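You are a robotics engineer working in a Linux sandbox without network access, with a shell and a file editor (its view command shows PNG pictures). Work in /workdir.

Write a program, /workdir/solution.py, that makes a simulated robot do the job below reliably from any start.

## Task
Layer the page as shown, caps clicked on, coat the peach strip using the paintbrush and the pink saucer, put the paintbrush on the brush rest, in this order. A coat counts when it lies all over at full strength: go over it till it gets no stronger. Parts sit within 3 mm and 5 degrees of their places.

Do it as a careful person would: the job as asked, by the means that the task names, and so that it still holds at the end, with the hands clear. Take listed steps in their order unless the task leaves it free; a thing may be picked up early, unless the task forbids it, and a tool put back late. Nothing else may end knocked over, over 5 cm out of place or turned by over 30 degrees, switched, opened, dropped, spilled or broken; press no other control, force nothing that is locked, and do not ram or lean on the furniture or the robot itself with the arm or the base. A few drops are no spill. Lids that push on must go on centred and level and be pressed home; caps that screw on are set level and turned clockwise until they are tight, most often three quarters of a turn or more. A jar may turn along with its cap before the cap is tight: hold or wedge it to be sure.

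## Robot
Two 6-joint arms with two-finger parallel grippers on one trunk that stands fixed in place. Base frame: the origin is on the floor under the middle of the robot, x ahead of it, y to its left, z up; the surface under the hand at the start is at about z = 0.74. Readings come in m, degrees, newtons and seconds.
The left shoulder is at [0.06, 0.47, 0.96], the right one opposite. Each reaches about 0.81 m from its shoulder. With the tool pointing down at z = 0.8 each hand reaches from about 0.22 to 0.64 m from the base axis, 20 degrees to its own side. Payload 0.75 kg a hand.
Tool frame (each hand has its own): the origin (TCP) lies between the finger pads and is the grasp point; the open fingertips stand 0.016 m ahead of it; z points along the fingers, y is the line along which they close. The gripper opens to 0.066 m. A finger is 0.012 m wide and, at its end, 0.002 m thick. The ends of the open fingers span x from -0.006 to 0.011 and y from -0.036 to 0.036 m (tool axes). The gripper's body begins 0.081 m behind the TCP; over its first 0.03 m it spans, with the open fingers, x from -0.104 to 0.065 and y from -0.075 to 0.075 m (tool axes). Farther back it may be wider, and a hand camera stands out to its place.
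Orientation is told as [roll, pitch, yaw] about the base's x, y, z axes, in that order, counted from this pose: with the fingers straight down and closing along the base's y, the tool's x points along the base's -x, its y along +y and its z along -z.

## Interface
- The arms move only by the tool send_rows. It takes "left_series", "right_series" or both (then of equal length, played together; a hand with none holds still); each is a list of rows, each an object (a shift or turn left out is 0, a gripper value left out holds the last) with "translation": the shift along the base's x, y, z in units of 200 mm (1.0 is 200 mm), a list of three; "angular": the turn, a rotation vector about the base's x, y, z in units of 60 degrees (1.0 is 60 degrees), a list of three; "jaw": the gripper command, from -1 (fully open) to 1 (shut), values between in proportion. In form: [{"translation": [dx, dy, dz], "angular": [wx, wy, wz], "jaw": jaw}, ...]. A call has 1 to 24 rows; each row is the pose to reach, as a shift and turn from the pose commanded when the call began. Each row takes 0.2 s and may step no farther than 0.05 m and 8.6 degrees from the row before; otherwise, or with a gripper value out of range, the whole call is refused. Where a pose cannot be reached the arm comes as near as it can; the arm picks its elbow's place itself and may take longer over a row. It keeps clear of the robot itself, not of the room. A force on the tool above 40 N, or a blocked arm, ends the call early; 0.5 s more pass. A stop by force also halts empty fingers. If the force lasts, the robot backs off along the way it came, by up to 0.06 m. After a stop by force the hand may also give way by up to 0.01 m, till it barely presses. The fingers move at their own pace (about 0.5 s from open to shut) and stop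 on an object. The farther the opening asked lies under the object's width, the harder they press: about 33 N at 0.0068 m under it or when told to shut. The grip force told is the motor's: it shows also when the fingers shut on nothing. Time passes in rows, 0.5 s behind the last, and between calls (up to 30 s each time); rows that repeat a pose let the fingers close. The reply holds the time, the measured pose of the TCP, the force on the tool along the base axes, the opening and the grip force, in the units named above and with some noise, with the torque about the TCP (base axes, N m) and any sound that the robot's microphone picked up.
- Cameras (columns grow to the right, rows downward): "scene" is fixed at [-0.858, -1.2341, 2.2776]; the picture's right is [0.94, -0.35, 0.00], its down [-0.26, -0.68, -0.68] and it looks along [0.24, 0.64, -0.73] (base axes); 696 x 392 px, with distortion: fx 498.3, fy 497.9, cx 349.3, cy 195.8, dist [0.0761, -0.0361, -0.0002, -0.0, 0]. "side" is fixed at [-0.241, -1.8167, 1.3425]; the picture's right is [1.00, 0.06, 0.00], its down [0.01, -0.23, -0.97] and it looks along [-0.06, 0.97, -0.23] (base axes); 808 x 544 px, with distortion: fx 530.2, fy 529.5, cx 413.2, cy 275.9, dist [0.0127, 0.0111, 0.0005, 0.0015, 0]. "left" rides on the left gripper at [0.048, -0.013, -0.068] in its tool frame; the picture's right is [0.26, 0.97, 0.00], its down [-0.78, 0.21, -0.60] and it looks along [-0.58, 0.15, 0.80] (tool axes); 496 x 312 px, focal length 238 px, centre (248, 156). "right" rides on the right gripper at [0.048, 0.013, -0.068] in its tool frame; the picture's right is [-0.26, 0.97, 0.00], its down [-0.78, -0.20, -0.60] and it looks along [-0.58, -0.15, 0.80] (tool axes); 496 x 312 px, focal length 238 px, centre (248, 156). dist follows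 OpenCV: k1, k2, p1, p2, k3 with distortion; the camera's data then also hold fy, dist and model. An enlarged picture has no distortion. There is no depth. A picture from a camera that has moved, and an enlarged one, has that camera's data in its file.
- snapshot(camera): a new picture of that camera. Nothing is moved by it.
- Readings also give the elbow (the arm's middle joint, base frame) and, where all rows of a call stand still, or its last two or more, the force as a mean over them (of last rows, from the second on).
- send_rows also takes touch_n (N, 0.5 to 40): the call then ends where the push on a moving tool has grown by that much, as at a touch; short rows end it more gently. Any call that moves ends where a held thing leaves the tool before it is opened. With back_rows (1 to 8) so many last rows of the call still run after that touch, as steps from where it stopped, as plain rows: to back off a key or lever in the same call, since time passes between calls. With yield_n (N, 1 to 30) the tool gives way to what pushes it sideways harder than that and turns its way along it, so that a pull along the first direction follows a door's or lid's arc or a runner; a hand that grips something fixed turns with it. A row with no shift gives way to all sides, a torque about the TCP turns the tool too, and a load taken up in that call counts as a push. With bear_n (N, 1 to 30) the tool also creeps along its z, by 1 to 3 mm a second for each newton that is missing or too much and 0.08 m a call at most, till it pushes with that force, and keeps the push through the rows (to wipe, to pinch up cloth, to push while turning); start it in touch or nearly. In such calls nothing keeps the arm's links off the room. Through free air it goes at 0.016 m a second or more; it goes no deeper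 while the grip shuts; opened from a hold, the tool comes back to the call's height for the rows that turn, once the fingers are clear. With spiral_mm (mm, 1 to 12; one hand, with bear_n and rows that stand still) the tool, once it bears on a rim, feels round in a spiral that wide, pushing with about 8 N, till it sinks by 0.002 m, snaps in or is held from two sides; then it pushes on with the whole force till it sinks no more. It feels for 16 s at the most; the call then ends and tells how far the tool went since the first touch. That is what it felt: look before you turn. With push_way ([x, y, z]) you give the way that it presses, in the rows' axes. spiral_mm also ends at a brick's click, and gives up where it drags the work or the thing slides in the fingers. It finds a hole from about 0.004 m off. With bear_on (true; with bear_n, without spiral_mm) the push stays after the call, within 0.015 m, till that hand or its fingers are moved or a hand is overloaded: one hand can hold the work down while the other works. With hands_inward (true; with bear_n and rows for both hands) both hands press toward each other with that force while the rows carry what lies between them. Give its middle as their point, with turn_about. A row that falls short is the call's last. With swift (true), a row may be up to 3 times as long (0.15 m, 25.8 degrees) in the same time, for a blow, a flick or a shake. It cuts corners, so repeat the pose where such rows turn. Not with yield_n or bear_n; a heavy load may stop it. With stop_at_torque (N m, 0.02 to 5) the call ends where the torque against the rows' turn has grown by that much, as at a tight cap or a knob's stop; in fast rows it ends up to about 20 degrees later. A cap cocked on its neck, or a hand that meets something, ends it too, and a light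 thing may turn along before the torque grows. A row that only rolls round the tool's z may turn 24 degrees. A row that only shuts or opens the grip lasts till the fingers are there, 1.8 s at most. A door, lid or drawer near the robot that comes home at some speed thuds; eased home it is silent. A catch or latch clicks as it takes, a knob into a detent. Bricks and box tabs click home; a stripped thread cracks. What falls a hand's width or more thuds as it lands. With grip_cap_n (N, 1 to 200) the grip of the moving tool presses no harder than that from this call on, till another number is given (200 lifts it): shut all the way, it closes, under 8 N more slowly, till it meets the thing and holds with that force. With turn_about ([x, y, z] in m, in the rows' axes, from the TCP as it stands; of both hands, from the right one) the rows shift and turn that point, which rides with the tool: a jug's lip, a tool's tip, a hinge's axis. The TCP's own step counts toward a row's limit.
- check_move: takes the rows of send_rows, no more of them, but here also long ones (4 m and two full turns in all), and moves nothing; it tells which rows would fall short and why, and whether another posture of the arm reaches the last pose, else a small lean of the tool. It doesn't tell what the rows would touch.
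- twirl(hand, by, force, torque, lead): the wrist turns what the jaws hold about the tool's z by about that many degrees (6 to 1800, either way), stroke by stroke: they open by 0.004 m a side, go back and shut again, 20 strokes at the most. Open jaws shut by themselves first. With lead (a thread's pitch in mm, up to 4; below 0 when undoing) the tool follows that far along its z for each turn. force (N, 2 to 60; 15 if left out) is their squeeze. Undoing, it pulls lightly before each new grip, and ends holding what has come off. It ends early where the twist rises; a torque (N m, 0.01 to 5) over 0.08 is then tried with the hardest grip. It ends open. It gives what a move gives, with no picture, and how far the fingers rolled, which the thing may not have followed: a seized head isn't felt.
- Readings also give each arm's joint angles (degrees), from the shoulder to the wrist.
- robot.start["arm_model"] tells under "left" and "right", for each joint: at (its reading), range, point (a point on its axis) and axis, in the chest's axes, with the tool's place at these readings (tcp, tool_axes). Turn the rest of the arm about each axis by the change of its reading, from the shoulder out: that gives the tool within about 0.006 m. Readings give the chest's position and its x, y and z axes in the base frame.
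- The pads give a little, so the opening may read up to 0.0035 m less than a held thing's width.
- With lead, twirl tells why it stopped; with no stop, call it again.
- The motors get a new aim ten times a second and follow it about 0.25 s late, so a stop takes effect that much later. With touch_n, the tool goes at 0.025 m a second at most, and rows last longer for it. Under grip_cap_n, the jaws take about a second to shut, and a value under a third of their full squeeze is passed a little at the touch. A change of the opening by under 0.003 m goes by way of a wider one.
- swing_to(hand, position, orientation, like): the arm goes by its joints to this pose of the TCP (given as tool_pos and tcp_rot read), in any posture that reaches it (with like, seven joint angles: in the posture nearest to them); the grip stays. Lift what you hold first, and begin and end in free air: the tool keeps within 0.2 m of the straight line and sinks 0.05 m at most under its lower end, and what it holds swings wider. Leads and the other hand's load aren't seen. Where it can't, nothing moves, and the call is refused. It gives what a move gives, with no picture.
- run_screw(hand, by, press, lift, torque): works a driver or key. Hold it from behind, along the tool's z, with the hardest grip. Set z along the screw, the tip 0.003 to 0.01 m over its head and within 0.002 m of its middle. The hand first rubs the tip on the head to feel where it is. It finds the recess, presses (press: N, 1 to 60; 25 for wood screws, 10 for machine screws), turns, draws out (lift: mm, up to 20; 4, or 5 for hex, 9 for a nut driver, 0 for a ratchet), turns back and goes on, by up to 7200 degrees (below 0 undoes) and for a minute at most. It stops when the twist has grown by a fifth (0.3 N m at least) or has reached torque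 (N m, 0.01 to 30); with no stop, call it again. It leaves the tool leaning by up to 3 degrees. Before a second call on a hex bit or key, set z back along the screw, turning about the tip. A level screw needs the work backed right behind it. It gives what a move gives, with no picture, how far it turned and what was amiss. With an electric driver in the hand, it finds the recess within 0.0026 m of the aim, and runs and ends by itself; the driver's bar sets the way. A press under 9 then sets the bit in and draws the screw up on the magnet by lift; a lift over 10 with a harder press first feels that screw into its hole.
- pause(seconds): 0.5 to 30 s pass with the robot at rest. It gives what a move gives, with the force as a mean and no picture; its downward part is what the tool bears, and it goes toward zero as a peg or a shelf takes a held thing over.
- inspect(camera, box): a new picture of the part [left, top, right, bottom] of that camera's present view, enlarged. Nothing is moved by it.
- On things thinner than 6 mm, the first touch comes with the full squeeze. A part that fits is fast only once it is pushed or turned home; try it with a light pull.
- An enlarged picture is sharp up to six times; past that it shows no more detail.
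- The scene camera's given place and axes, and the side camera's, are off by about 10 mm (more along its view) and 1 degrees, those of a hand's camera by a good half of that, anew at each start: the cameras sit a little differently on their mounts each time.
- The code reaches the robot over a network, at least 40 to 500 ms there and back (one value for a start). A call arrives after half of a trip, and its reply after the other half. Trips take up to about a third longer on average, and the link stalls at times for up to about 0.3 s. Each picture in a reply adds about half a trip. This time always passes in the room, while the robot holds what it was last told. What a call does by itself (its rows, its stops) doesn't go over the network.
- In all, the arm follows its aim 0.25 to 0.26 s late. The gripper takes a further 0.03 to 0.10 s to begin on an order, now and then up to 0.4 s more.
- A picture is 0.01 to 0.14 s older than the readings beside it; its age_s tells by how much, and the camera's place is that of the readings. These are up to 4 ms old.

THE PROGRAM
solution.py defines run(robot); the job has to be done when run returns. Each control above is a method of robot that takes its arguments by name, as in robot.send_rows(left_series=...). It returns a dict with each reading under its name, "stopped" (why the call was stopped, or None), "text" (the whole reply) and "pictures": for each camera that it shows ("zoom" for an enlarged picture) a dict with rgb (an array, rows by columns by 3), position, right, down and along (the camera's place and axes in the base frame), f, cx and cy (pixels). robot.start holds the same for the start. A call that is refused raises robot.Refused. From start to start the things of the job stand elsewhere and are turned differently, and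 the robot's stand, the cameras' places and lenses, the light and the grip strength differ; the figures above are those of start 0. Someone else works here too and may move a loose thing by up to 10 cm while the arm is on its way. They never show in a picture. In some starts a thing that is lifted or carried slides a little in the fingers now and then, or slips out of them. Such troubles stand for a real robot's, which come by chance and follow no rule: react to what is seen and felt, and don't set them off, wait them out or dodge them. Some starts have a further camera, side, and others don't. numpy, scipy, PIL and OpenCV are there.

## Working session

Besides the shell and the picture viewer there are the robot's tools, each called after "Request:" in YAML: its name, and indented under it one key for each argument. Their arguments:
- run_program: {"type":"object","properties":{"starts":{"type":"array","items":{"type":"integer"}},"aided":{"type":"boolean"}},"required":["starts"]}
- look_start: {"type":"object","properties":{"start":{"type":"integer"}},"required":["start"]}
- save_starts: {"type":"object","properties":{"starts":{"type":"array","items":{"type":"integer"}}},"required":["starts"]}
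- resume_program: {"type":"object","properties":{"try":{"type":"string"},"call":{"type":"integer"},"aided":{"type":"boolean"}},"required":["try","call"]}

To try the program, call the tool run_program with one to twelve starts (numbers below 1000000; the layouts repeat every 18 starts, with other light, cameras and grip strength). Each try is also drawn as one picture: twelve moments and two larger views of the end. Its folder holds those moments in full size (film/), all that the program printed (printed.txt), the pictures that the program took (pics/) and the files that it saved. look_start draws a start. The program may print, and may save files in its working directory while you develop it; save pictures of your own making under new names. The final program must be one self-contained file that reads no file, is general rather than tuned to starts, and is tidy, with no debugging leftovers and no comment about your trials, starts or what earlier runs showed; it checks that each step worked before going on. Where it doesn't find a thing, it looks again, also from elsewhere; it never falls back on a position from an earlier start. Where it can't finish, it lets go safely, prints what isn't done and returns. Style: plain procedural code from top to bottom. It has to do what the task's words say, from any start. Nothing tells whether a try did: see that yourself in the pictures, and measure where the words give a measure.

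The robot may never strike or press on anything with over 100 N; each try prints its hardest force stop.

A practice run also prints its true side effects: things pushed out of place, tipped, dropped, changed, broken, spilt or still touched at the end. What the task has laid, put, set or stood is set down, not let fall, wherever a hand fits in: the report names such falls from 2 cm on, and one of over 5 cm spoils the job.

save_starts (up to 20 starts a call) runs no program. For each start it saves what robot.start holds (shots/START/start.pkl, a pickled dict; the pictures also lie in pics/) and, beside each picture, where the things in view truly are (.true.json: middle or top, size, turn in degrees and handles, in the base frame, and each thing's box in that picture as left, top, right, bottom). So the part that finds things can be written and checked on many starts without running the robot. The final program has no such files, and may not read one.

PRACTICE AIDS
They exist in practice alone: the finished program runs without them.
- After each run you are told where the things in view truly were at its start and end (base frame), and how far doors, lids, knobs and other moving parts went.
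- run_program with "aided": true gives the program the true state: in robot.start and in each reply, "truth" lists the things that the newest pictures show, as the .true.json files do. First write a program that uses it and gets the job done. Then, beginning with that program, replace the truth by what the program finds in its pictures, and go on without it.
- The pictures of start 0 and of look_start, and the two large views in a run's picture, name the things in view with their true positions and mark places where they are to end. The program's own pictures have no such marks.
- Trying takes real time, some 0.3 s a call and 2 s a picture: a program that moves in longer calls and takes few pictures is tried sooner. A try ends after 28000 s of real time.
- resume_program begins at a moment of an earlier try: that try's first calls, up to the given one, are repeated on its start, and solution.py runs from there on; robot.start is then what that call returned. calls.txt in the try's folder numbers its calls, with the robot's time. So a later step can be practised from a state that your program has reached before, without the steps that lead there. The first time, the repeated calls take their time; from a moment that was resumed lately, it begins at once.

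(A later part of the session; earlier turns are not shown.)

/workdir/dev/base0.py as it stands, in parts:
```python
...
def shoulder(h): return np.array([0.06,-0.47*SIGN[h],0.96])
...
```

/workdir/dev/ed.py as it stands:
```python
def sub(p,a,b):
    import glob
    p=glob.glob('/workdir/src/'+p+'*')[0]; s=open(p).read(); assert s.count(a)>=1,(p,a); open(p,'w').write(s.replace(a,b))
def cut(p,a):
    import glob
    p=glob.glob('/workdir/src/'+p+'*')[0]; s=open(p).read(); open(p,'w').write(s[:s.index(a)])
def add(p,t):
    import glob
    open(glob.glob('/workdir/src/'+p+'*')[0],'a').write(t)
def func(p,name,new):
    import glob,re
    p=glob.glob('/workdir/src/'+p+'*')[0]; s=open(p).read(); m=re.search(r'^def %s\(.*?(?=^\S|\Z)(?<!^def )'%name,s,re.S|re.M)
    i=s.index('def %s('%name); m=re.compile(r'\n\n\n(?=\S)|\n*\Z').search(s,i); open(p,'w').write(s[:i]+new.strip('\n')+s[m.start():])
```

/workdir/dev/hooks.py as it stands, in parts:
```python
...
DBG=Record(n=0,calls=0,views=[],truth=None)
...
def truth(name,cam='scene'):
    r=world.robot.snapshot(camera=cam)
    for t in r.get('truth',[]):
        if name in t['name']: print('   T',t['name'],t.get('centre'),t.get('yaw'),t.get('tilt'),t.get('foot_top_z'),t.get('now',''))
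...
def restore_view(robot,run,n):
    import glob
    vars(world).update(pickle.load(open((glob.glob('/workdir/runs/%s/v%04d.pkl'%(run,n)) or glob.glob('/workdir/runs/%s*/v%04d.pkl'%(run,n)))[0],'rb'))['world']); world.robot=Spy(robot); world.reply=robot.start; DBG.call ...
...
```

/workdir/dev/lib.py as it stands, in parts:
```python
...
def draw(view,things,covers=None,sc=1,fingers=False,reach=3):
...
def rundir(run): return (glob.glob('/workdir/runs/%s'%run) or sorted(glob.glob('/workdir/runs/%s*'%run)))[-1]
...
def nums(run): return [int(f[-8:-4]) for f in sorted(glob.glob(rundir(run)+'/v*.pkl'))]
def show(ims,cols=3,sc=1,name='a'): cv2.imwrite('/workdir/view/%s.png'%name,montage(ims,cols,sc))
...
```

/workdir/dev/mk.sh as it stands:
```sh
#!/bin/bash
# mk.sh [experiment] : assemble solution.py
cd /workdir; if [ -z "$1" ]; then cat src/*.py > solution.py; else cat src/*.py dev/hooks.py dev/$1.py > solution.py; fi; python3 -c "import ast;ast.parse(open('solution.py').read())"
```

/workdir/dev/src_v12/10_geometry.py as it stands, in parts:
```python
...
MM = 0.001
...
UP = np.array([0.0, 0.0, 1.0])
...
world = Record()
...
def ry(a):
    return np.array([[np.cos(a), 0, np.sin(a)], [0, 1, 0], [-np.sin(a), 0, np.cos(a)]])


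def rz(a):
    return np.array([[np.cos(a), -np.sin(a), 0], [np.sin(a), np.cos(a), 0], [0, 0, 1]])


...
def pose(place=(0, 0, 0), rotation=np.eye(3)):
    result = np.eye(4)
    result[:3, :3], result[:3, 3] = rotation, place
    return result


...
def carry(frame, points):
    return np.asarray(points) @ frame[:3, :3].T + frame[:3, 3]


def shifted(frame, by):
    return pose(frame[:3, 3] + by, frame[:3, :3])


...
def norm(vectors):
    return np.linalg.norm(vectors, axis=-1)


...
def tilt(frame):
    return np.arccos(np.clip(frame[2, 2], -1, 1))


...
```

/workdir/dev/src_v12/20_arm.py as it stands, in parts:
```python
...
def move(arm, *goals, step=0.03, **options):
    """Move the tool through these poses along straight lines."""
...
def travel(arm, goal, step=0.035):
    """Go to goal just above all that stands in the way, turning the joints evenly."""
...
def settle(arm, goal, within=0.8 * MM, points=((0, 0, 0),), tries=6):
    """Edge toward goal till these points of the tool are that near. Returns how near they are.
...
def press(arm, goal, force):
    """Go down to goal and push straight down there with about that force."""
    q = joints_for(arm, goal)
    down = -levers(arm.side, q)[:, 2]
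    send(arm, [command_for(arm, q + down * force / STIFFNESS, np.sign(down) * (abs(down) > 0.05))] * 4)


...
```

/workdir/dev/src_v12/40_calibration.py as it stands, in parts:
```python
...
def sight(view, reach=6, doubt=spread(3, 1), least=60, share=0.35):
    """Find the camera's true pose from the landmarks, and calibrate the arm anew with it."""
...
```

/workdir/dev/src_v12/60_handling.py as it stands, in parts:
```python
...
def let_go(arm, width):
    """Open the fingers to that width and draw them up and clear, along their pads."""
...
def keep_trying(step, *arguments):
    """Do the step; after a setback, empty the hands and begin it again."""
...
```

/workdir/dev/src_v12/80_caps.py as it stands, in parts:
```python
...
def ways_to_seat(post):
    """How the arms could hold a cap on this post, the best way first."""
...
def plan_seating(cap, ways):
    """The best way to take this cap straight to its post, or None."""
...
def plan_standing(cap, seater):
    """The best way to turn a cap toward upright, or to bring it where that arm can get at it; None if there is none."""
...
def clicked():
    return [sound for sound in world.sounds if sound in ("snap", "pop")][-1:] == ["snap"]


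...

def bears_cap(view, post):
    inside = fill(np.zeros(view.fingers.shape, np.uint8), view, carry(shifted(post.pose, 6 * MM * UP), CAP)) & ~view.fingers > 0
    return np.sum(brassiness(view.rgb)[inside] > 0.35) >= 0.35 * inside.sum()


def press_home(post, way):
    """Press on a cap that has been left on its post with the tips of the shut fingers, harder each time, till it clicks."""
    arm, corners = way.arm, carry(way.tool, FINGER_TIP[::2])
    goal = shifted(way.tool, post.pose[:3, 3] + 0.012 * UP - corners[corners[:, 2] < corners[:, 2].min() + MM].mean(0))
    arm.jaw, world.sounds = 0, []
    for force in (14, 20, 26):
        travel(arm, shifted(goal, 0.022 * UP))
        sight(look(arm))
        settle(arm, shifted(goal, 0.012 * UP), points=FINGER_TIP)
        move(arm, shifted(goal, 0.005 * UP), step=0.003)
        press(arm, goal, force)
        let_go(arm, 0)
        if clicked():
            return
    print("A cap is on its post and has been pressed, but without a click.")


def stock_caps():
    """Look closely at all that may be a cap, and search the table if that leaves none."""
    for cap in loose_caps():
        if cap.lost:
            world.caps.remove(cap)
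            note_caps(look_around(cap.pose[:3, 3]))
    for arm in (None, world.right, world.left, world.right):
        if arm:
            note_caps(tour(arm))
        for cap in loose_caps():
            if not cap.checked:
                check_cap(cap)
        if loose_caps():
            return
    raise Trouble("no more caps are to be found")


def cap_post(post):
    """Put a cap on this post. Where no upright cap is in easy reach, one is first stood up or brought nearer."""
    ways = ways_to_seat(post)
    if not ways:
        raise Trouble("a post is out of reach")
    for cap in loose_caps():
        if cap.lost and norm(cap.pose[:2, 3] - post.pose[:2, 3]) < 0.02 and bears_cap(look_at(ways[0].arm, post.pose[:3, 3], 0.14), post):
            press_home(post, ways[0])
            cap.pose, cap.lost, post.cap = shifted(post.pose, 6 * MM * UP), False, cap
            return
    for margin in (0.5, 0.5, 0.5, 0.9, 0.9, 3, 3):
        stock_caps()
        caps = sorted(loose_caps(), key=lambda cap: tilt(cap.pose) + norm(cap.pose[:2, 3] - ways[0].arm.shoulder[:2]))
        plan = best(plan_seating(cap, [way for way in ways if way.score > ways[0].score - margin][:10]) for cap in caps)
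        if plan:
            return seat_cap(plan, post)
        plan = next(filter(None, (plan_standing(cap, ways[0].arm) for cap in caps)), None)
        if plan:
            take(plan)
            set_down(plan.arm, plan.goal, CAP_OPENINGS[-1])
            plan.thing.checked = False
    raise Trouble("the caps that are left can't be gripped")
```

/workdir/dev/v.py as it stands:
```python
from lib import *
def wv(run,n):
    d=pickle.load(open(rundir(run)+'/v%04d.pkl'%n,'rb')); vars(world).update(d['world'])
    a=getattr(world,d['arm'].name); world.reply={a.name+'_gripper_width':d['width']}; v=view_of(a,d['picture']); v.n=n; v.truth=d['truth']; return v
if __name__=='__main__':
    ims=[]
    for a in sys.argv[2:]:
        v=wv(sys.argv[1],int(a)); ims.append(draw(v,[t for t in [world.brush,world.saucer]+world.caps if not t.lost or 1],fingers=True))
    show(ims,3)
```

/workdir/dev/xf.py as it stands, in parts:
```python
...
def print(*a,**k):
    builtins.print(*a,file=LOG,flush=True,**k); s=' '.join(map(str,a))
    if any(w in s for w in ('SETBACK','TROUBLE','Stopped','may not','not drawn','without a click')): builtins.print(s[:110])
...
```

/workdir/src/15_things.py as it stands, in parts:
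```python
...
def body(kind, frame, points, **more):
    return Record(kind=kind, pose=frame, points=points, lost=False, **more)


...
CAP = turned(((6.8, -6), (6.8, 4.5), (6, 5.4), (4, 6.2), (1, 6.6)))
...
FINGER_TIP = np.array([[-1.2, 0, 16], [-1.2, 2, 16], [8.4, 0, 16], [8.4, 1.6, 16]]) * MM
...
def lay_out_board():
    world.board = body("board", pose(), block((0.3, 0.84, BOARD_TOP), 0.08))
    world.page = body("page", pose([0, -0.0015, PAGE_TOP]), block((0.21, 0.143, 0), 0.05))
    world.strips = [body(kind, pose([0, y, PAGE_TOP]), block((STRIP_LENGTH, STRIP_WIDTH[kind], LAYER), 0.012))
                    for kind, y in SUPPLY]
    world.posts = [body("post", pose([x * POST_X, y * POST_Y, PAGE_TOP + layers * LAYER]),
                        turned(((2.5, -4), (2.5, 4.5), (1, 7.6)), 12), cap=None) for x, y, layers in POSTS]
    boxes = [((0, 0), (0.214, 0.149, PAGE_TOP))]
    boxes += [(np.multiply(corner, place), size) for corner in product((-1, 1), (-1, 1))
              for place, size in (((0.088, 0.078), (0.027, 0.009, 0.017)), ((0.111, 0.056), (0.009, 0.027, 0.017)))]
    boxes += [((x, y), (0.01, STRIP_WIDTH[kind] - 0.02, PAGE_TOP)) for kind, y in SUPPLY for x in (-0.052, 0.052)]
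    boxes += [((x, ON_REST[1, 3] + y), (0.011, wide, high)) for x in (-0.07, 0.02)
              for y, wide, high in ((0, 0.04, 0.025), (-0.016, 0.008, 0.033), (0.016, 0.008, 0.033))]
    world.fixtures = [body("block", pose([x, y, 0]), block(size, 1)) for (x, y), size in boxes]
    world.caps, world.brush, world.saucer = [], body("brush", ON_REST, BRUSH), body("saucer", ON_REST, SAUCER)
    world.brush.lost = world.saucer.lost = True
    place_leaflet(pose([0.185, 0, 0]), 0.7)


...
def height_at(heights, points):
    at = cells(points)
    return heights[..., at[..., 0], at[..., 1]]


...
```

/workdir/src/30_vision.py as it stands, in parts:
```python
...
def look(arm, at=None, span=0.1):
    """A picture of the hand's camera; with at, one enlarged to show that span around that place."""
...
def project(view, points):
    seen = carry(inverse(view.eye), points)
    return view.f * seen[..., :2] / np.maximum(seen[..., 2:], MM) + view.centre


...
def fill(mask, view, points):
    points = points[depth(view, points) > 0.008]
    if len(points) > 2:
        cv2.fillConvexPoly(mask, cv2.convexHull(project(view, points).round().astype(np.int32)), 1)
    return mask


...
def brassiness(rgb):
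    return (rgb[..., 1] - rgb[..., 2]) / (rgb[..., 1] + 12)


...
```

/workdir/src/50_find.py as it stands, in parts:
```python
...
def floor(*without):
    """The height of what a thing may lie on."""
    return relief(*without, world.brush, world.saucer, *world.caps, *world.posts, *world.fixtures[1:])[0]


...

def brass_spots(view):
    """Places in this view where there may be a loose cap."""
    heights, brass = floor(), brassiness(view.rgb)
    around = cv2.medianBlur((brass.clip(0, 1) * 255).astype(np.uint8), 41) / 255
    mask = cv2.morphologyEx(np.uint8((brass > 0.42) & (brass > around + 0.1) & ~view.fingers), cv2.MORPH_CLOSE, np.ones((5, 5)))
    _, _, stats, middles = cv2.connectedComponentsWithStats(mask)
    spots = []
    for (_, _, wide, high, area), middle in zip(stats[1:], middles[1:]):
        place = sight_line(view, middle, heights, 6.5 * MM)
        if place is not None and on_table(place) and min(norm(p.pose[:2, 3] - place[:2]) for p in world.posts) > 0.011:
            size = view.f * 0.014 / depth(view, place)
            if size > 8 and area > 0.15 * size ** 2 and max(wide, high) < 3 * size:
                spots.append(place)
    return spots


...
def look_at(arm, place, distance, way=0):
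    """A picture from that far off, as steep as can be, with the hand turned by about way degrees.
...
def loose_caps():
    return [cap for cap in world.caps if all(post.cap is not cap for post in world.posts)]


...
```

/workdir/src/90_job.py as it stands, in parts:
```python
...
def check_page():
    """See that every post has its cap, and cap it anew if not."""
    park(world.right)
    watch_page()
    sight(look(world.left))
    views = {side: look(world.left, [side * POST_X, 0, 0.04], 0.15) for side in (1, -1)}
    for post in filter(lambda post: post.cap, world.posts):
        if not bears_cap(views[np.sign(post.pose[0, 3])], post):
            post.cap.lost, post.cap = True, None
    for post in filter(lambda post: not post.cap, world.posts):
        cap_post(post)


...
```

```bash
cd /workdir/dev; python - <<'E'
from ed import *
func('80','bears_cap','''
def bears_cap(view, post):
    """Whether the view shows brass where a cap on this post would be, and none beside that."""
    def covered(points, posts):
        masks = [fill(np.zeros(view.fingers.shape, np.uint8), view, carry(p.pose, points + 6 * MM * UP)) for p in posts]
        return np.any(masks, axis=0) & ~view.fingers

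    brass, inside = brassiness(view.rgb), covered(CAP, [post])
    beside = covered(CAP * [2.2, 2.2, 1], [post]) & ~covered(CAP * 1.25, world.posts)
    return np.sum(brass[inside] > 0.35) >= 0.5 * inside.sum() and np.sum(brass[beside] > 0.45) <= 0.06 * inside.sum()
''')
func('80','press_home','''
def press_home(post, way):
    """Press on a cap that has been left on its post with the tips of the shut fingers, harder each time, till it clicks.

    Returns whether the cap is on the post.
    """
    arm, corners = way.arm, carry(way.tool, FINGER_TIP[::2])
    goal = shifted(way.tool, post.pose[:3, 3] + 0.012 * UP - corners[corners[:, 2] < corners[:, 2].min() + MM].mean(0))
    for force in (14, 20, 26):
        if not bears_cap(look_at(arm, post.pose[:3, 3], 0.14), post):
            return False
        arm.jaw, world.sounds = 0, []
        travel(arm, shifted(goal, 0.022 * UP))
        sight(look(arm))
        settle(arm, shifted(goal, 0.012 * UP), points=FINGER_TIP)
        move(arm, shifted(goal, 0.005 * UP), step=0.003)
        press(arm, goal, force)
        let_go(arm, 0)
        if clicked():
            return True
    print("A cap is on its post and has been pressed, but without a click.")
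    return True
''')
sub('80','''        if cap.lost and norm(cap.pose[:2, 3] - post.pose[:2, 3]) < 0.02 and bears_cap(look_at(ways[0].arm, post.pose[:3, 3], 0.14), post):
            press_home(post, ways[0])
            cap.pose, cap.lost, post.cap = shifted(post.pose, 6 * MM * UP), False, cap
            return
''','''        if cap.lost and norm(cap.pose[:2, 3] - post.pose[:2, 3]) < 0.02:
            post.missed = True
            if press_home(post, ways[0]):
                cap.pose, cap.lost, post.cap = shifted(post.pose, 6 * MM * UP), False, cap
                return
''')
sub('15',', 12), cap=None) for',', 12), cap=None, missed=False) for')
sub('50','''def brass_spots(view):''','''def at_post(place):
    """Whether brass at that place is a post or the cap on it. A cap that has missed its post may lie close by."""
    return any(norm(post.pose[:2, 3] - place[:2]) < (0.004 if post.missed and not post.cap else 0.011) for post in world.posts)


def brass_spots(view):''')
sub('50','min(norm(p.pose[:2, 3] - place[:2]) for p in world.posts) > 0.011:','not at_post(place):')
E
cat xf.py > x40.py; cat >> x40.py <<'E'
def run(robot):
    restore_view(robot,'098_start206',283); DBG.J=(.44,.05,.74)
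    for p in world.posts: p.missed=False
    keep_trying(cap_post,world.posts[3]); truth('cap','right')
E
./mk.sh x40; sed -n 278,290p ../runs/098_start206/calls.txt
```

```text
278 482.7 s send_rows
279 483.7 s send_rows
280 484.9 s send_rows
281 486.8 s send_rows
282 491.6 s send_rows
283 491.9 s snapshot
284 496.9 s send_rows
285 497.1 s snapshot
286 498.9 s send_rows
287 499.8 s send_rows
288 501.6 s send_rows
289 503.2 s send_rows
290 504.1 s send_rows
```

Request:
resume_program:
  try: "098_start206"
  call: 283
  aided: true

```text
start 206: the program crashed; ended at 923 s after 215 calls; force stops 0; side effects: page cap1 is still touched; picture: runs/099_start206/film.png
truly, at the start (base frame, m): blue strip middle [0.44, 0.275, 0.763], turned -90.0 degrees; blue strip middle [0.44, -0.1, 0.763], turned -90.0 degrees; black strip middle [0.44, 0.355, 0.763], turned -90.0 degrees; black strip middle [0.44, 0.425, 0.763], turned -90.0 degrees; peach strip middle [0.44, 0.188, 0.763], turned -90.0 degrees; post cap middle [0.342, -0.16, 0.755], turned -128.0 degrees; post cap middle [0.609, -0.109, 0.746], turned -122.0 degrees; post cap middle [0.45, -0.047, 0.755], turned -80.0 degrees; post cap middle [0.612, -0.285, 0.746], turned -39.0 degrees; paintbrush middle [0.509, -0.177, 0.764], turned 2.0 degrees; pink saucer middle [0.523, -0.314, 0.755], turned 87.0 degrees; brush rest top [0.415, -0.185, 0.765], turned 90.0 degrees; journal with brass posts middle [0.44, 0.05, 0.765], turned -90.0 degrees; brown work board middle [0.44, 0.05, 0.755], turned -90.0 degrees
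truly, at the end (base frame, m): blue strip middle [0.439, 0.089, 0.763], turned -90.0 degrees; blue strip middle [0.439, 0.009, 0.763], turned -90.0 degrees; black strip middle [0.44, 0.089, 0.767], turned -90.0 degrees; black strip middle [0.44, 0.009, 0.767], turned -90.0 degrees; peach strip middle [0.44, 0.05, 0.771], turned -90.0 degrees; post cap middle [0.356, 0.01, 0.797], turned -136.0 degrees; post cap middle [0.609, -0.109, 0.746], turned -122.0 degrees; post cap middle [0.359, 0.014, 0.777], turned -178.0 degrees; paintbrush middle [0.442, -0.265, 0.756], turned 30.0 degrees; pink saucer middle [0.523, -0.314, 0.755], turned 87.0 degrees; brush rest top [0.415, -0.185, 0.765], turned 90.0 degrees; journal with brass posts middle [0.439, 0.05, 0.765], turned -90.0 degrees; brown work board middle [0.44, 0.05, 0.755], turned -90.0 degrees; paintbrush bristles middle [0.532, -0.212, 0.755], turned to 0.1 degrees (shut -45.0, open 45.0); leaflet middle [0.793, -0.074, 0.873], turned -94.0 degrees
truly, parts that move: paintbrush bristles turns from -45 (shut) to 45 (open) degrees: 0.1 at the start, 0.1 to 0.1 on the way, 0.1 at the end
[310] SETBACK the cap sits badly in the fingers
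[334] SETBACK a cap doesn't go on its post
[360] SETBACK a cap doesn't go on its post
[384] SETBACK a cap doesn't go on its post
[408] SETBACK a cap doesn't go on its post
[431] SETBACK a cap doesn't go on its post
[455] SETBACK a cap doesn't go on its post
[498] SETBACK a cap doesn't go on its post
[498] TROUBLE a cap doesn't go on its post
Traceback (most recent call last):
  File "solution.py", line 2168, in run
    keep_trying(cap_post,world.posts[3]); truth('cap','right')
    ~~~~~~~~~~~^^^^^^^^^^^^^^^^^^^^^^^^^
  File "solution.py", line 2108, in keep_trying
    say('STEP',step.__name__,[x if isinstance(x,int) else P(x.pose) for x in a],'t=%d'%world.reply['clock']); r=_keep(step,*a); world.done=getattr(world,'done',0)+1; ckpt(); return r
                                                                                                                ~~~~~^^^^^^^^^
  File "solution.py", line 1306, in keep_trying
    raise Trouble(reason)
<run_path>.Trouble: a cap doesn't go on its post
```

```bash
cd /workdir/dev; head -50 ../runs/099_start206/log.txt | cut -c1-170; cat > t55.py <<'E'
from v import *
r='099_start206'
ims=[]
for n in nums(r)[:12]:
    v=wv(r,n); sp=brass_spots(v); print(n,[(s*1e3).round() for s in sp])
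    im=draw(v,world.caps)
    for s in sp: cv2.circle(im,tuple(project(v,s).astype(int)),3,(0,0,255),-1)
    ims.append(im)
show(ims,3)
E
python t55.py
```

```text
[283] STEP cap_post [array([-86, -40,  29])] t=491
  [288] sight left True [ 1.7  0.7 -1.   0.2 -0.2 -0.1] left [ 1.5  0.9 -0.8  0.2 -0.2 -0.1]
  [293] sight left True [ 0.9 -1.2 -1.2 -0.2 -0.3 -0.1] left [ 0.9 -1.2 -1.1 -0.2 -0.2 -0. ]
  [296] sight left True [ 0.3  1.7 -0.5  0.6 -0.   0.1] left [ 0.3  1.6 -0.4  0.5 -0.   0.1]
[297] check [-82 -36  35] -> [(array([-81, -36,  36]), 90, 40)]
  [300] sight right False [0. 0. 0. 0. 0. 0.] left [0. 0. 0. 0. 0. 0.]
[301] check [ -31 -178   15] -> [(array([ -30, -177,   16]), 1, 77)]
[301] TAKE right cap [ -30 -177   16] tilt 1 yaw 0 pitch 10 w 0.03 score 3.30
  [303] sight right False [0. 0. 0. 0. 0. 0.] left [0. 0. 0. 0. 0. 0.]
[304]   loc see_before_g cap [-1.2 -0.1  0.1  0.   0.   0. ] 53 0.83 True
[305]   settle 1.7 mm 0
[306]   settle 0.7 mm 0
[307]   held 0.0126 [ 0.5 -0.1 -0.4 -0.   0.   0. ]
[310] SETBACK the cap sits badly in the fingers
[311]   settle 1.1 mm 0
  [312] let go [ -29.7 -177.7   32.3] F [0.5, -1.2, -0.1] None w 0.0126 23.3
  [324] sight right False [0. 0. 0. 0. 0. 0.] left [0. 0. 0. 0. 0. 0.]
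[325] check [ -31 -178   15] -> [(array([ -31, -177,   16]), 1, 57)]
[325] TAKE right cap [ -31 -177   16] tilt 1 yaw 0 pitch 10 w 0.03 score 2.76
  [327] sight right False [0. 0. 0. 0. 0. 0.] left [0. 0. 0. 0. 0. 0.]
[328]   loc see_before_g cap [-1.3 -0.7  0.   0.   0.  -0. ] 56 0.88 True
[329]   settle 0.7 mm 0
[330]   settle 0.6 mm 0
[331]   held 0.0126 [ 1.1 -0.7 -0.1 -0.   0.   0. ]
[334]   grip cap [-3.5  0.2  3.3  0.2  2.6  0.1]
[334]   loc aim_cap post [ 0.4  0.1  0.1 -0.  -0.   0. ] 9 0.60 False
[334] SETBACK a cap doesn't go on its post
[335]   settle 1.1 mm 0
  [336] let go [ -29.6 -177.8   31.8] F [-0.5, -1.2, 0.1] None w 0.0126 24.2
  [347] sight right False [0. 0. 0. 0. 0. 0.] left [0. 0. 0. 0. 0. 0.]
[348] check [ -31 -179   15] -> [(array([ -30, -178,   16]), 1, 66)]
[348] TAKE right cap [ -30 -178   16] tilt 1 yaw 0 pitch 26 w 0.03 score 2.34
[351]   loc see_before_g cap [-1.4 -0.1 -0.1  0.  -0.   0. ] 58 0.85 True
[352]   settle 1.2 mm 0
[356]   settle 1.0 mm 3
[357]   held 0.0126 [-0.3 -0.1 -0.9 -0.  -0.   0. ]
[360]   grip cap [ 2.6 -0.5 -1.6 -0.3 -2.4 -0.1]
[360]   loc aim_cap post [ 0.8  0.6  0.3 -0.   0.  -0. ] 7 0.39 False
[360] SETBACK a cap doesn't go on its post
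[361]   settle 1.0 mm 0
  [362] let go [ -33.8 -178.4   32.7] F [-0.6, -0.2, -0.7] None w 0.0126 23.9
  [374] sight right False [0. 0. 0. 0. 0. 0.] left [0. 0. 0. 0. 0. 0.]
[375] check [ -31 -179   15] -> [(array([ -31, -178,   16]), 2, 57)]
[375] TAKE right cap [ -31 -178   16] tilt 1 yaw 0 pitch 10 w 0.03 score 2.16
  [377] sight right False [0. 0. 0. 0. 0. 0.] left [0. 0. 0. 0. 0. 0.]
[378]   loc see_before_g cap [-1.2 -0.1  0.   0.   0.  -0. ] 57 0.89 True
[379]   settle 0.7 mm 0
[380]   settle 0.8 mm 0
[381]   held 0.0126 [ 0.9 -0.1  0.1 -0.   0.   0. ]
[384]   grip cap [-0.   0.1  0.3  0.1 -0.6 -0. ]
285 [array([-82., -36.,  35.]), array([ -30., -178.,   15.])]
288 [array([-81., -37.,  35.]), array([ -30., -178.,   15.]), array([ 173., -162.,    6.])]
290 [array([ -35., -181.,   15.]), array([-82., -36.,  35.])]
293 [array([ -30., -178.,   15.]), array([-83., -36.,  35.])]
296 [array([-82., -36.,  35.]), array([ -31., -177.,   15.])]
297 [array([-85., -33.,  35.])]
300 [array([ -29., -177.,   15.])]
301 [array([ -31., -177.,   15.])]
303 [array([ -31., -177.,   15.]), array([ 150., -160.,   15.])]
304 []
309 [array([-77., -31.,  35.])]
310 []
```

View /workdir/view/a.png

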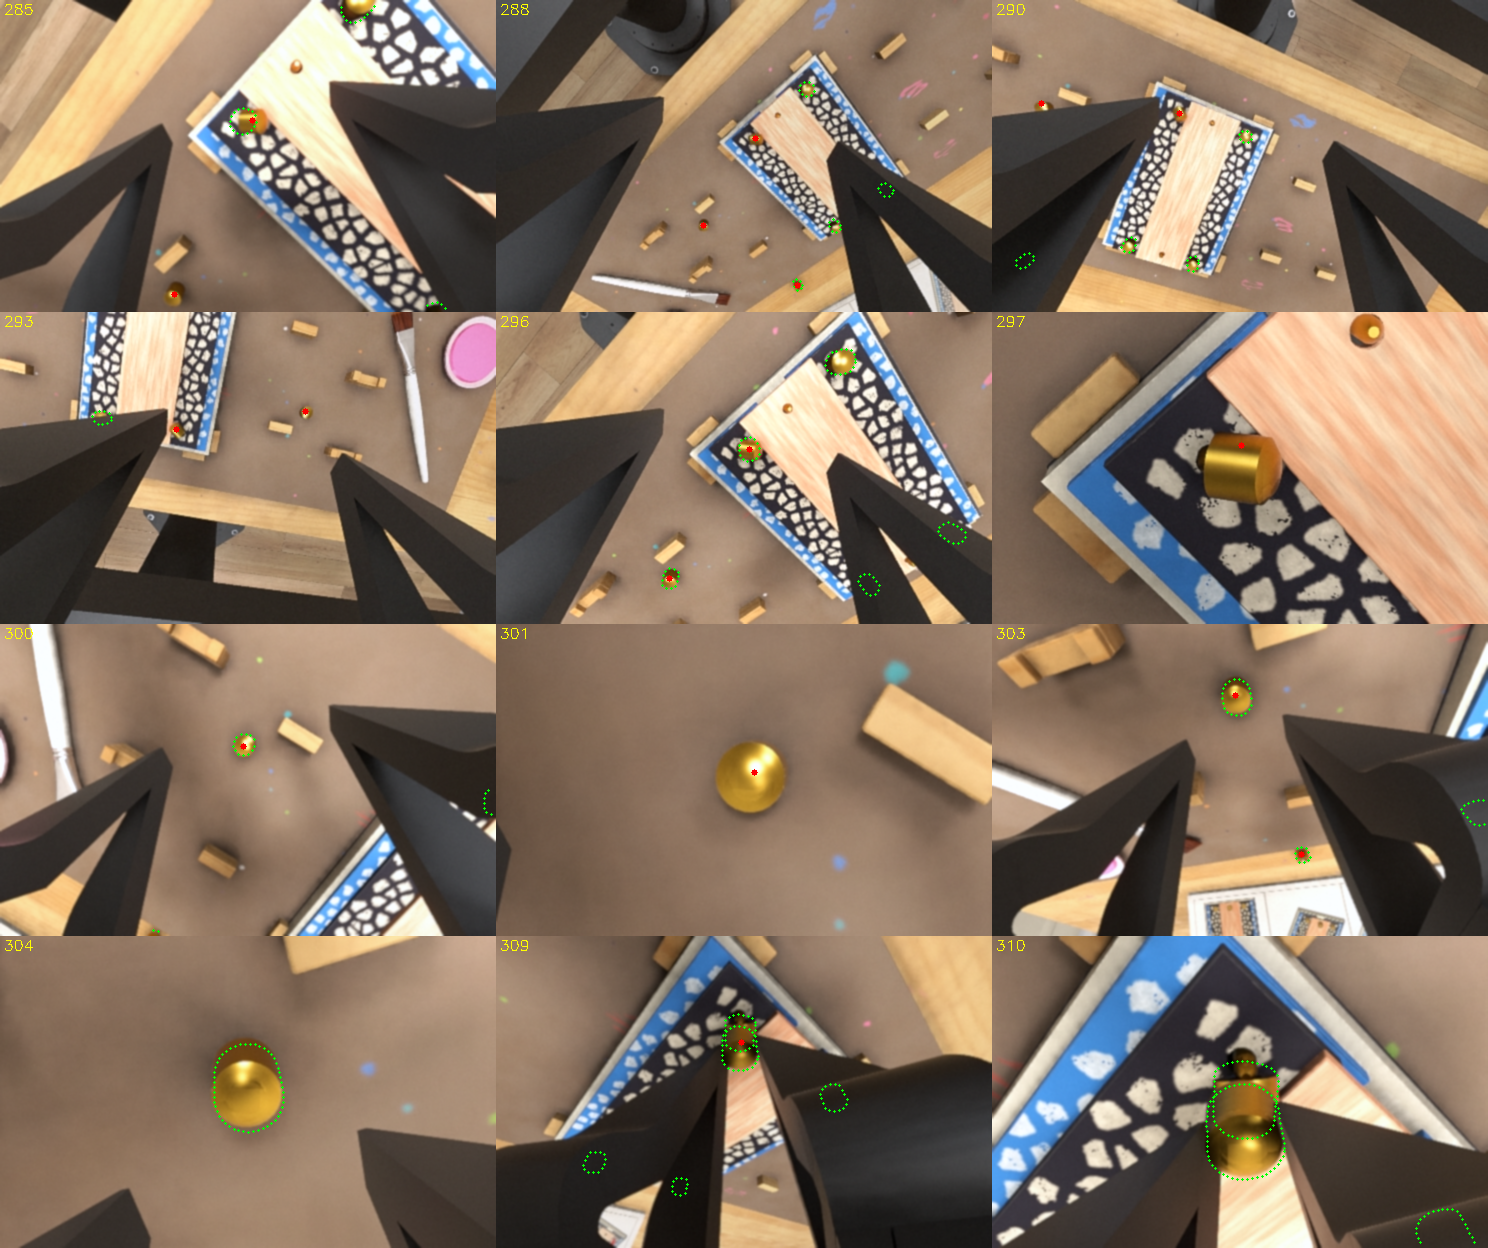

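```bash
cd /workdir/dev; python - <<'E'
from ed import *
sub('80','''        caps = sorted(loose_caps(), key=lambda cap: tilt(cap.pose) + norm(cap.pose[:2, 3] - ways[0].arm.shoulder[:2]))
''','''        caps = sorted(caps_at(post) or loose_caps(), key=lambda cap: tilt(cap.pose) + norm(cap.pose[:2, 3] - ways[0].arm.shoulder[:2]))
''')
sub('80','''    for cap in loose_caps():
        if cap.lost and norm(cap.pose[:2, 3] - post.pose[:2, 3]) < 0.02:
''','''    for cap in caps_at(post):
        if cap.lost:
''')
sub('80','''def cap_post(post):
    """Put a cap on this post. Where no upright cap is in easy reach, one is first stood up or brought nearer."""
''','''def caps_at(post):
    return [cap for cap in loose_caps() if norm(cap.pose[:2, 3] - post.pose[:2, 3]) < 0.022]


def cap_post(post):
    """Put a cap on this post. One that is in the way goes first; if none stands upright in easy reach, one is stood up or brought nearer."""
''')
sub('50','(0.004 if post.missed','(0.0035 if post.missed')
E
sed -i "s/    for p in world.posts: p.missed=False/    DBG.most=1\n    for p in world.posts: p.missed=False/" x40.py; ./mk.sh x40
```

```text
(no output)
```

Request:
resume_program:
  try: "098_start206"
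  call: 283
  aided: true

```text
start 206: the program ran to its end; ended at 594 s after 54 calls; force stops 0; side effects: none; picture: runs/100_start206/film.png
truly, at the start (base frame, m): blue strip middle [0.44, 0.275, 0.763], turned -90.0 degrees; blue strip middle [0.44, -0.1, 0.763], turned -90.0 degrees; black strip middle [0.44, 0.355, 0.763], turned -90.0 degrees; black strip middle [0.44, 0.425, 0.763], turned -90.0 degrees; peach strip middle [0.44, 0.188, 0.763], turned -90.0 degrees; post cap middle [0.342, -0.16, 0.755], turned -128.0 degrees; post cap middle [0.609, -0.109, 0.746], turned -122.0 degrees; post cap middle [0.45, -0.047, 0.755], turned -80.0 degrees; post cap middle [0.612, -0.285, 0.746], turned -39.0 degrees; paintbrush middle [0.509, -0.177, 0.764], turned 2.0 degrees; pink saucer middle [0.523, -0.314, 0.755], turned 87.0 degrees; brush rest top [0.415, -0.185, 0.765], turned 90.0 degrees; journal with brass posts middle [0.44, 0.05, 0.765], turned -90.0 degrees; brown work board middle [0.44, 0.05, 0.755], turned -90.0 degrees
truly, at the end (base frame, m): blue strip middle [0.439, 0.09, 0.763], turned -90.0 degrees; blue strip middle [0.439, 0.01, 0.763], turned -90.0 degrees; black strip middle [0.44, 0.09, 0.767], turned -90.0 degrees; black strip middle [0.439, 0.011, 0.767], turned -90.0 degrees; peach strip middle [0.439, 0.051, 0.771], turned -91.0 degrees; post cap middle [0.354, 0.011, 0.776], turned -67.0 degrees; post cap middle [0.609, -0.109, 0.746], turned -122.0 degrees; post cap middle [0.526, 0.09, 0.776], turned -68.0 degrees; post cap middle [0.412, -0.192, 0.756], turned -137.0 degrees; post cap middle [0.526, 0.01, 0.776], turned 46.0 degrees; post cap middle [0.354, 0.091, 0.776], turned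 -86.0 degrees; paintbrush middle [0.441, -0.265, 0.756], turned 30.0 degrees; pink saucer middle [0.523, -0.314, 0.755], turned 87.0 degrees; brush rest top [0.415, -0.185, 0.765], turned 90.0 degrees; journal with brass posts middle [0.44, 0.051, 0.765], turned -90.0 degrees; brown work board middle [0.44, 0.05, 0.755], turned -90.0 degrees
truly, parts that move: paintbrush bristles turns from -45 (shut) to 45 (open) degrees: 0.1 at the start, 0.1 to 0.1 on the way, 0.1 at the end
```

```bash
cd /workdir/dev; cat ../runs/100_start206/log.txt | cut -c1-170
```

```text
[283] STEP cap_post [array([-86, -40,  29])] t=491
  [285] sight right True [ 1.1  1.3  0.3  0.5 -0.1  0.2] left [ 0.8  1.3  0.2  0.5 -0.1  0.1]
  [288] sight left True [ 1.4  0.5 -0.9  0.2 -0.2 -0.1] left [ 1.2  0.8 -0.7  0.2 -0.2 -0.1]
  [293] sight left True [ 0.9 -1.5 -1.3 -0.3 -0.3 -0.1] left [ 1.  -1.4 -1.2 -0.3 -0.2 -0. ]
[296] check [-82 -36  35] -> [(array([-81, -35,  36]), 90, 40)]
  [299] sight right False [0. 0. 0. 0. 0. 0.] left [0. 0. 0. 0. 0. 0.]
[300] check [ -31 -178   15] -> [(array([ -30, -177,   16]), 1, 68)]
[300] TAKE right cap [-81 -35  36] tilt 90 yaw -49 pitch -15 w 0.023 score -1.66
  [302] sight right True [ 1.8  0.1  0.4  0.1 -0.5 -0. ] left [ 1.7  0.1  0.3  0.1 -0.4 -0. ]
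[303]   loc see_before_g cap [ 0.   0.3 -0.1 -2.7  0.  -0. ] 30 0.48 True
[304]   settle 0.4 mm 0
[305]   settle 1.0 mm 0
[306]   held 0.0147 [ 0.5  0.2 -1.4  0.7  0.  -2.6]
[307]   settle 1.4 mm 0
  [308] let go [ -22.2 -236.4   31. ] F [0.2, -0.4, -0.7] None w 0.0117 23.9
  [312] sight right False [0. 0. 0. 0. 0. 0.] left [0. 0. 0. 0. 0. 0.]
[313] check [ -29 -239   17] -> [(array([ -27, -243,   16]), 89, 129)]
[313] TAKE right cap [ -30 -177   16] tilt 1 yaw 0 pitch 10 w 0.03 score 3.30
  [315] sight right False [0. 0. 0. 0. 0. 0.] left [0. 0. 0. 0. 0. 0.]
[316]   loc see_before_g cap [-1.5 -0.3  0.   0.   0.   0. ] 57 0.89 True
[317]   settle 0.4 mm 0
[321]   settle 1.4 mm 3
[322]   held 0.0126 [ 0.2 -0.3 -1.  -0.   0.   0. ]
[325]   grip cap [ 1.  -0.6 -0.4 -0.3 -1.9  0. ]
[325]   loc aim_cap post [ 0.5  0.4  0.1 -0.   0.   0. ] 11 0.69 False
[331]   settle 0.9 mm 6
  [333] heard: snap
[333]   press 12 from 7.6 to [-1.  -1.  -3.7] [-0.44, -1.38, 14.5] ['snap']
  [334] let go [-85.3 -38.2  46.6] F [0.5, -1.5, 5.1] None w 0.0126 24.1
CKPT  336
   T post cap [0.354, 0.011, 0.776] -67.0 0 [0.769, 0.782] 
   T post cap [0.609, -0.109, 0.746] -122.0 180 [0.74, 0.752] 
   T post cap [0.526, 0.09, 0.776] -68.0 0 [0.769, 0.782] 
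   T post cap [0.412, -0.192, 0.756] -137.0 88 [0.746, 0.765] 
   T post cap [0.526, 0.01, 0.776] 46.0 0 [0.769, 0.782] 
   T post cap [0.354, 0.091, 0.776] -86.0 0 [0.769, 0.782] 
```

```bash
cd /workdir/dev; rm -rf src_v13; cp -r ../src src_v13; cat > t56.py <<'E'
from v import *
r='098_start206'
n=sorted(int(f.split('ckpt')[1][:-4]) for f in glob.glob(rundir(r)+'/ckpt*.pkl'))[5]
vars(world).update(pickle.load(open(rundir(r)+'/ckpt%d.pkl'%n,'rb')))
for p in world.posts: p.missed=False
post=world.posts[5]; ways=ways_to_seat(post)
for xy in((.222,-.334),(.232,-.3),(.24,-.2),(.26,-.36),(.27,-.42)):
    for name,R in(('up',np.eye(3)),('down',ry(np.pi)),('lying',rz(.7)@ry(np.pi/2))):
        cap=body('cap',pose([*xy,.0062],R),CAP,checked=True); world.caps=[cap]; t=time.time()
        a=plan_seating(cap,ways[:10]); b=None if a else plan_standing(cap,ways[0].arm)
        print(xy,name,'seat' if a else 'stand' if b else None,round((a or b).score,2) if a or b else '', '%.1fs'%(time.time()-t), 'floor',height_at(floor(),cap.pose[:3,3]))
E
python t56.py; ./mk.sh xf
```

```text
(0.222, -0.334) up seat 3.1 0.1s floor 0.0
(0.222, -0.334) down stand 1.74 1.4s floor 0.0
(0.222, -0.334) lying stand -0.98 0.6s floor 0.0
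(0.232, -0.3) up seat 2.82 0.1s floor 0.0
(0.232, -0.3) down stand 1.66 1.3s floor 0.0
(0.232, -0.3) lying stand -2.02 0.5s floor 0.0
(0.24, -0.2) up stand -1.6 1.7s floor 0.0
(0.24, -0.2) down stand 1.72 1.5s floor 0.0
(0.24, -0.2) lying stand -2.45 0.5s floor 0.0
(0.26, -0.36) up stand -1.63 1.8s floor 0.0
(0.26, -0.36) down stand 1.83 1.3s floor 0.0
(0.26, -0.36) lying stand -1.59 0.5s floor 0.0
(0.27, -0.42) up seat 2.76 0.1s floor 0.0
(0.27, -0.42) down stand 2.04 1.3s floor 0.0
(0.27, -0.42) lying stand -1.34 0.5s floor 0.0
```

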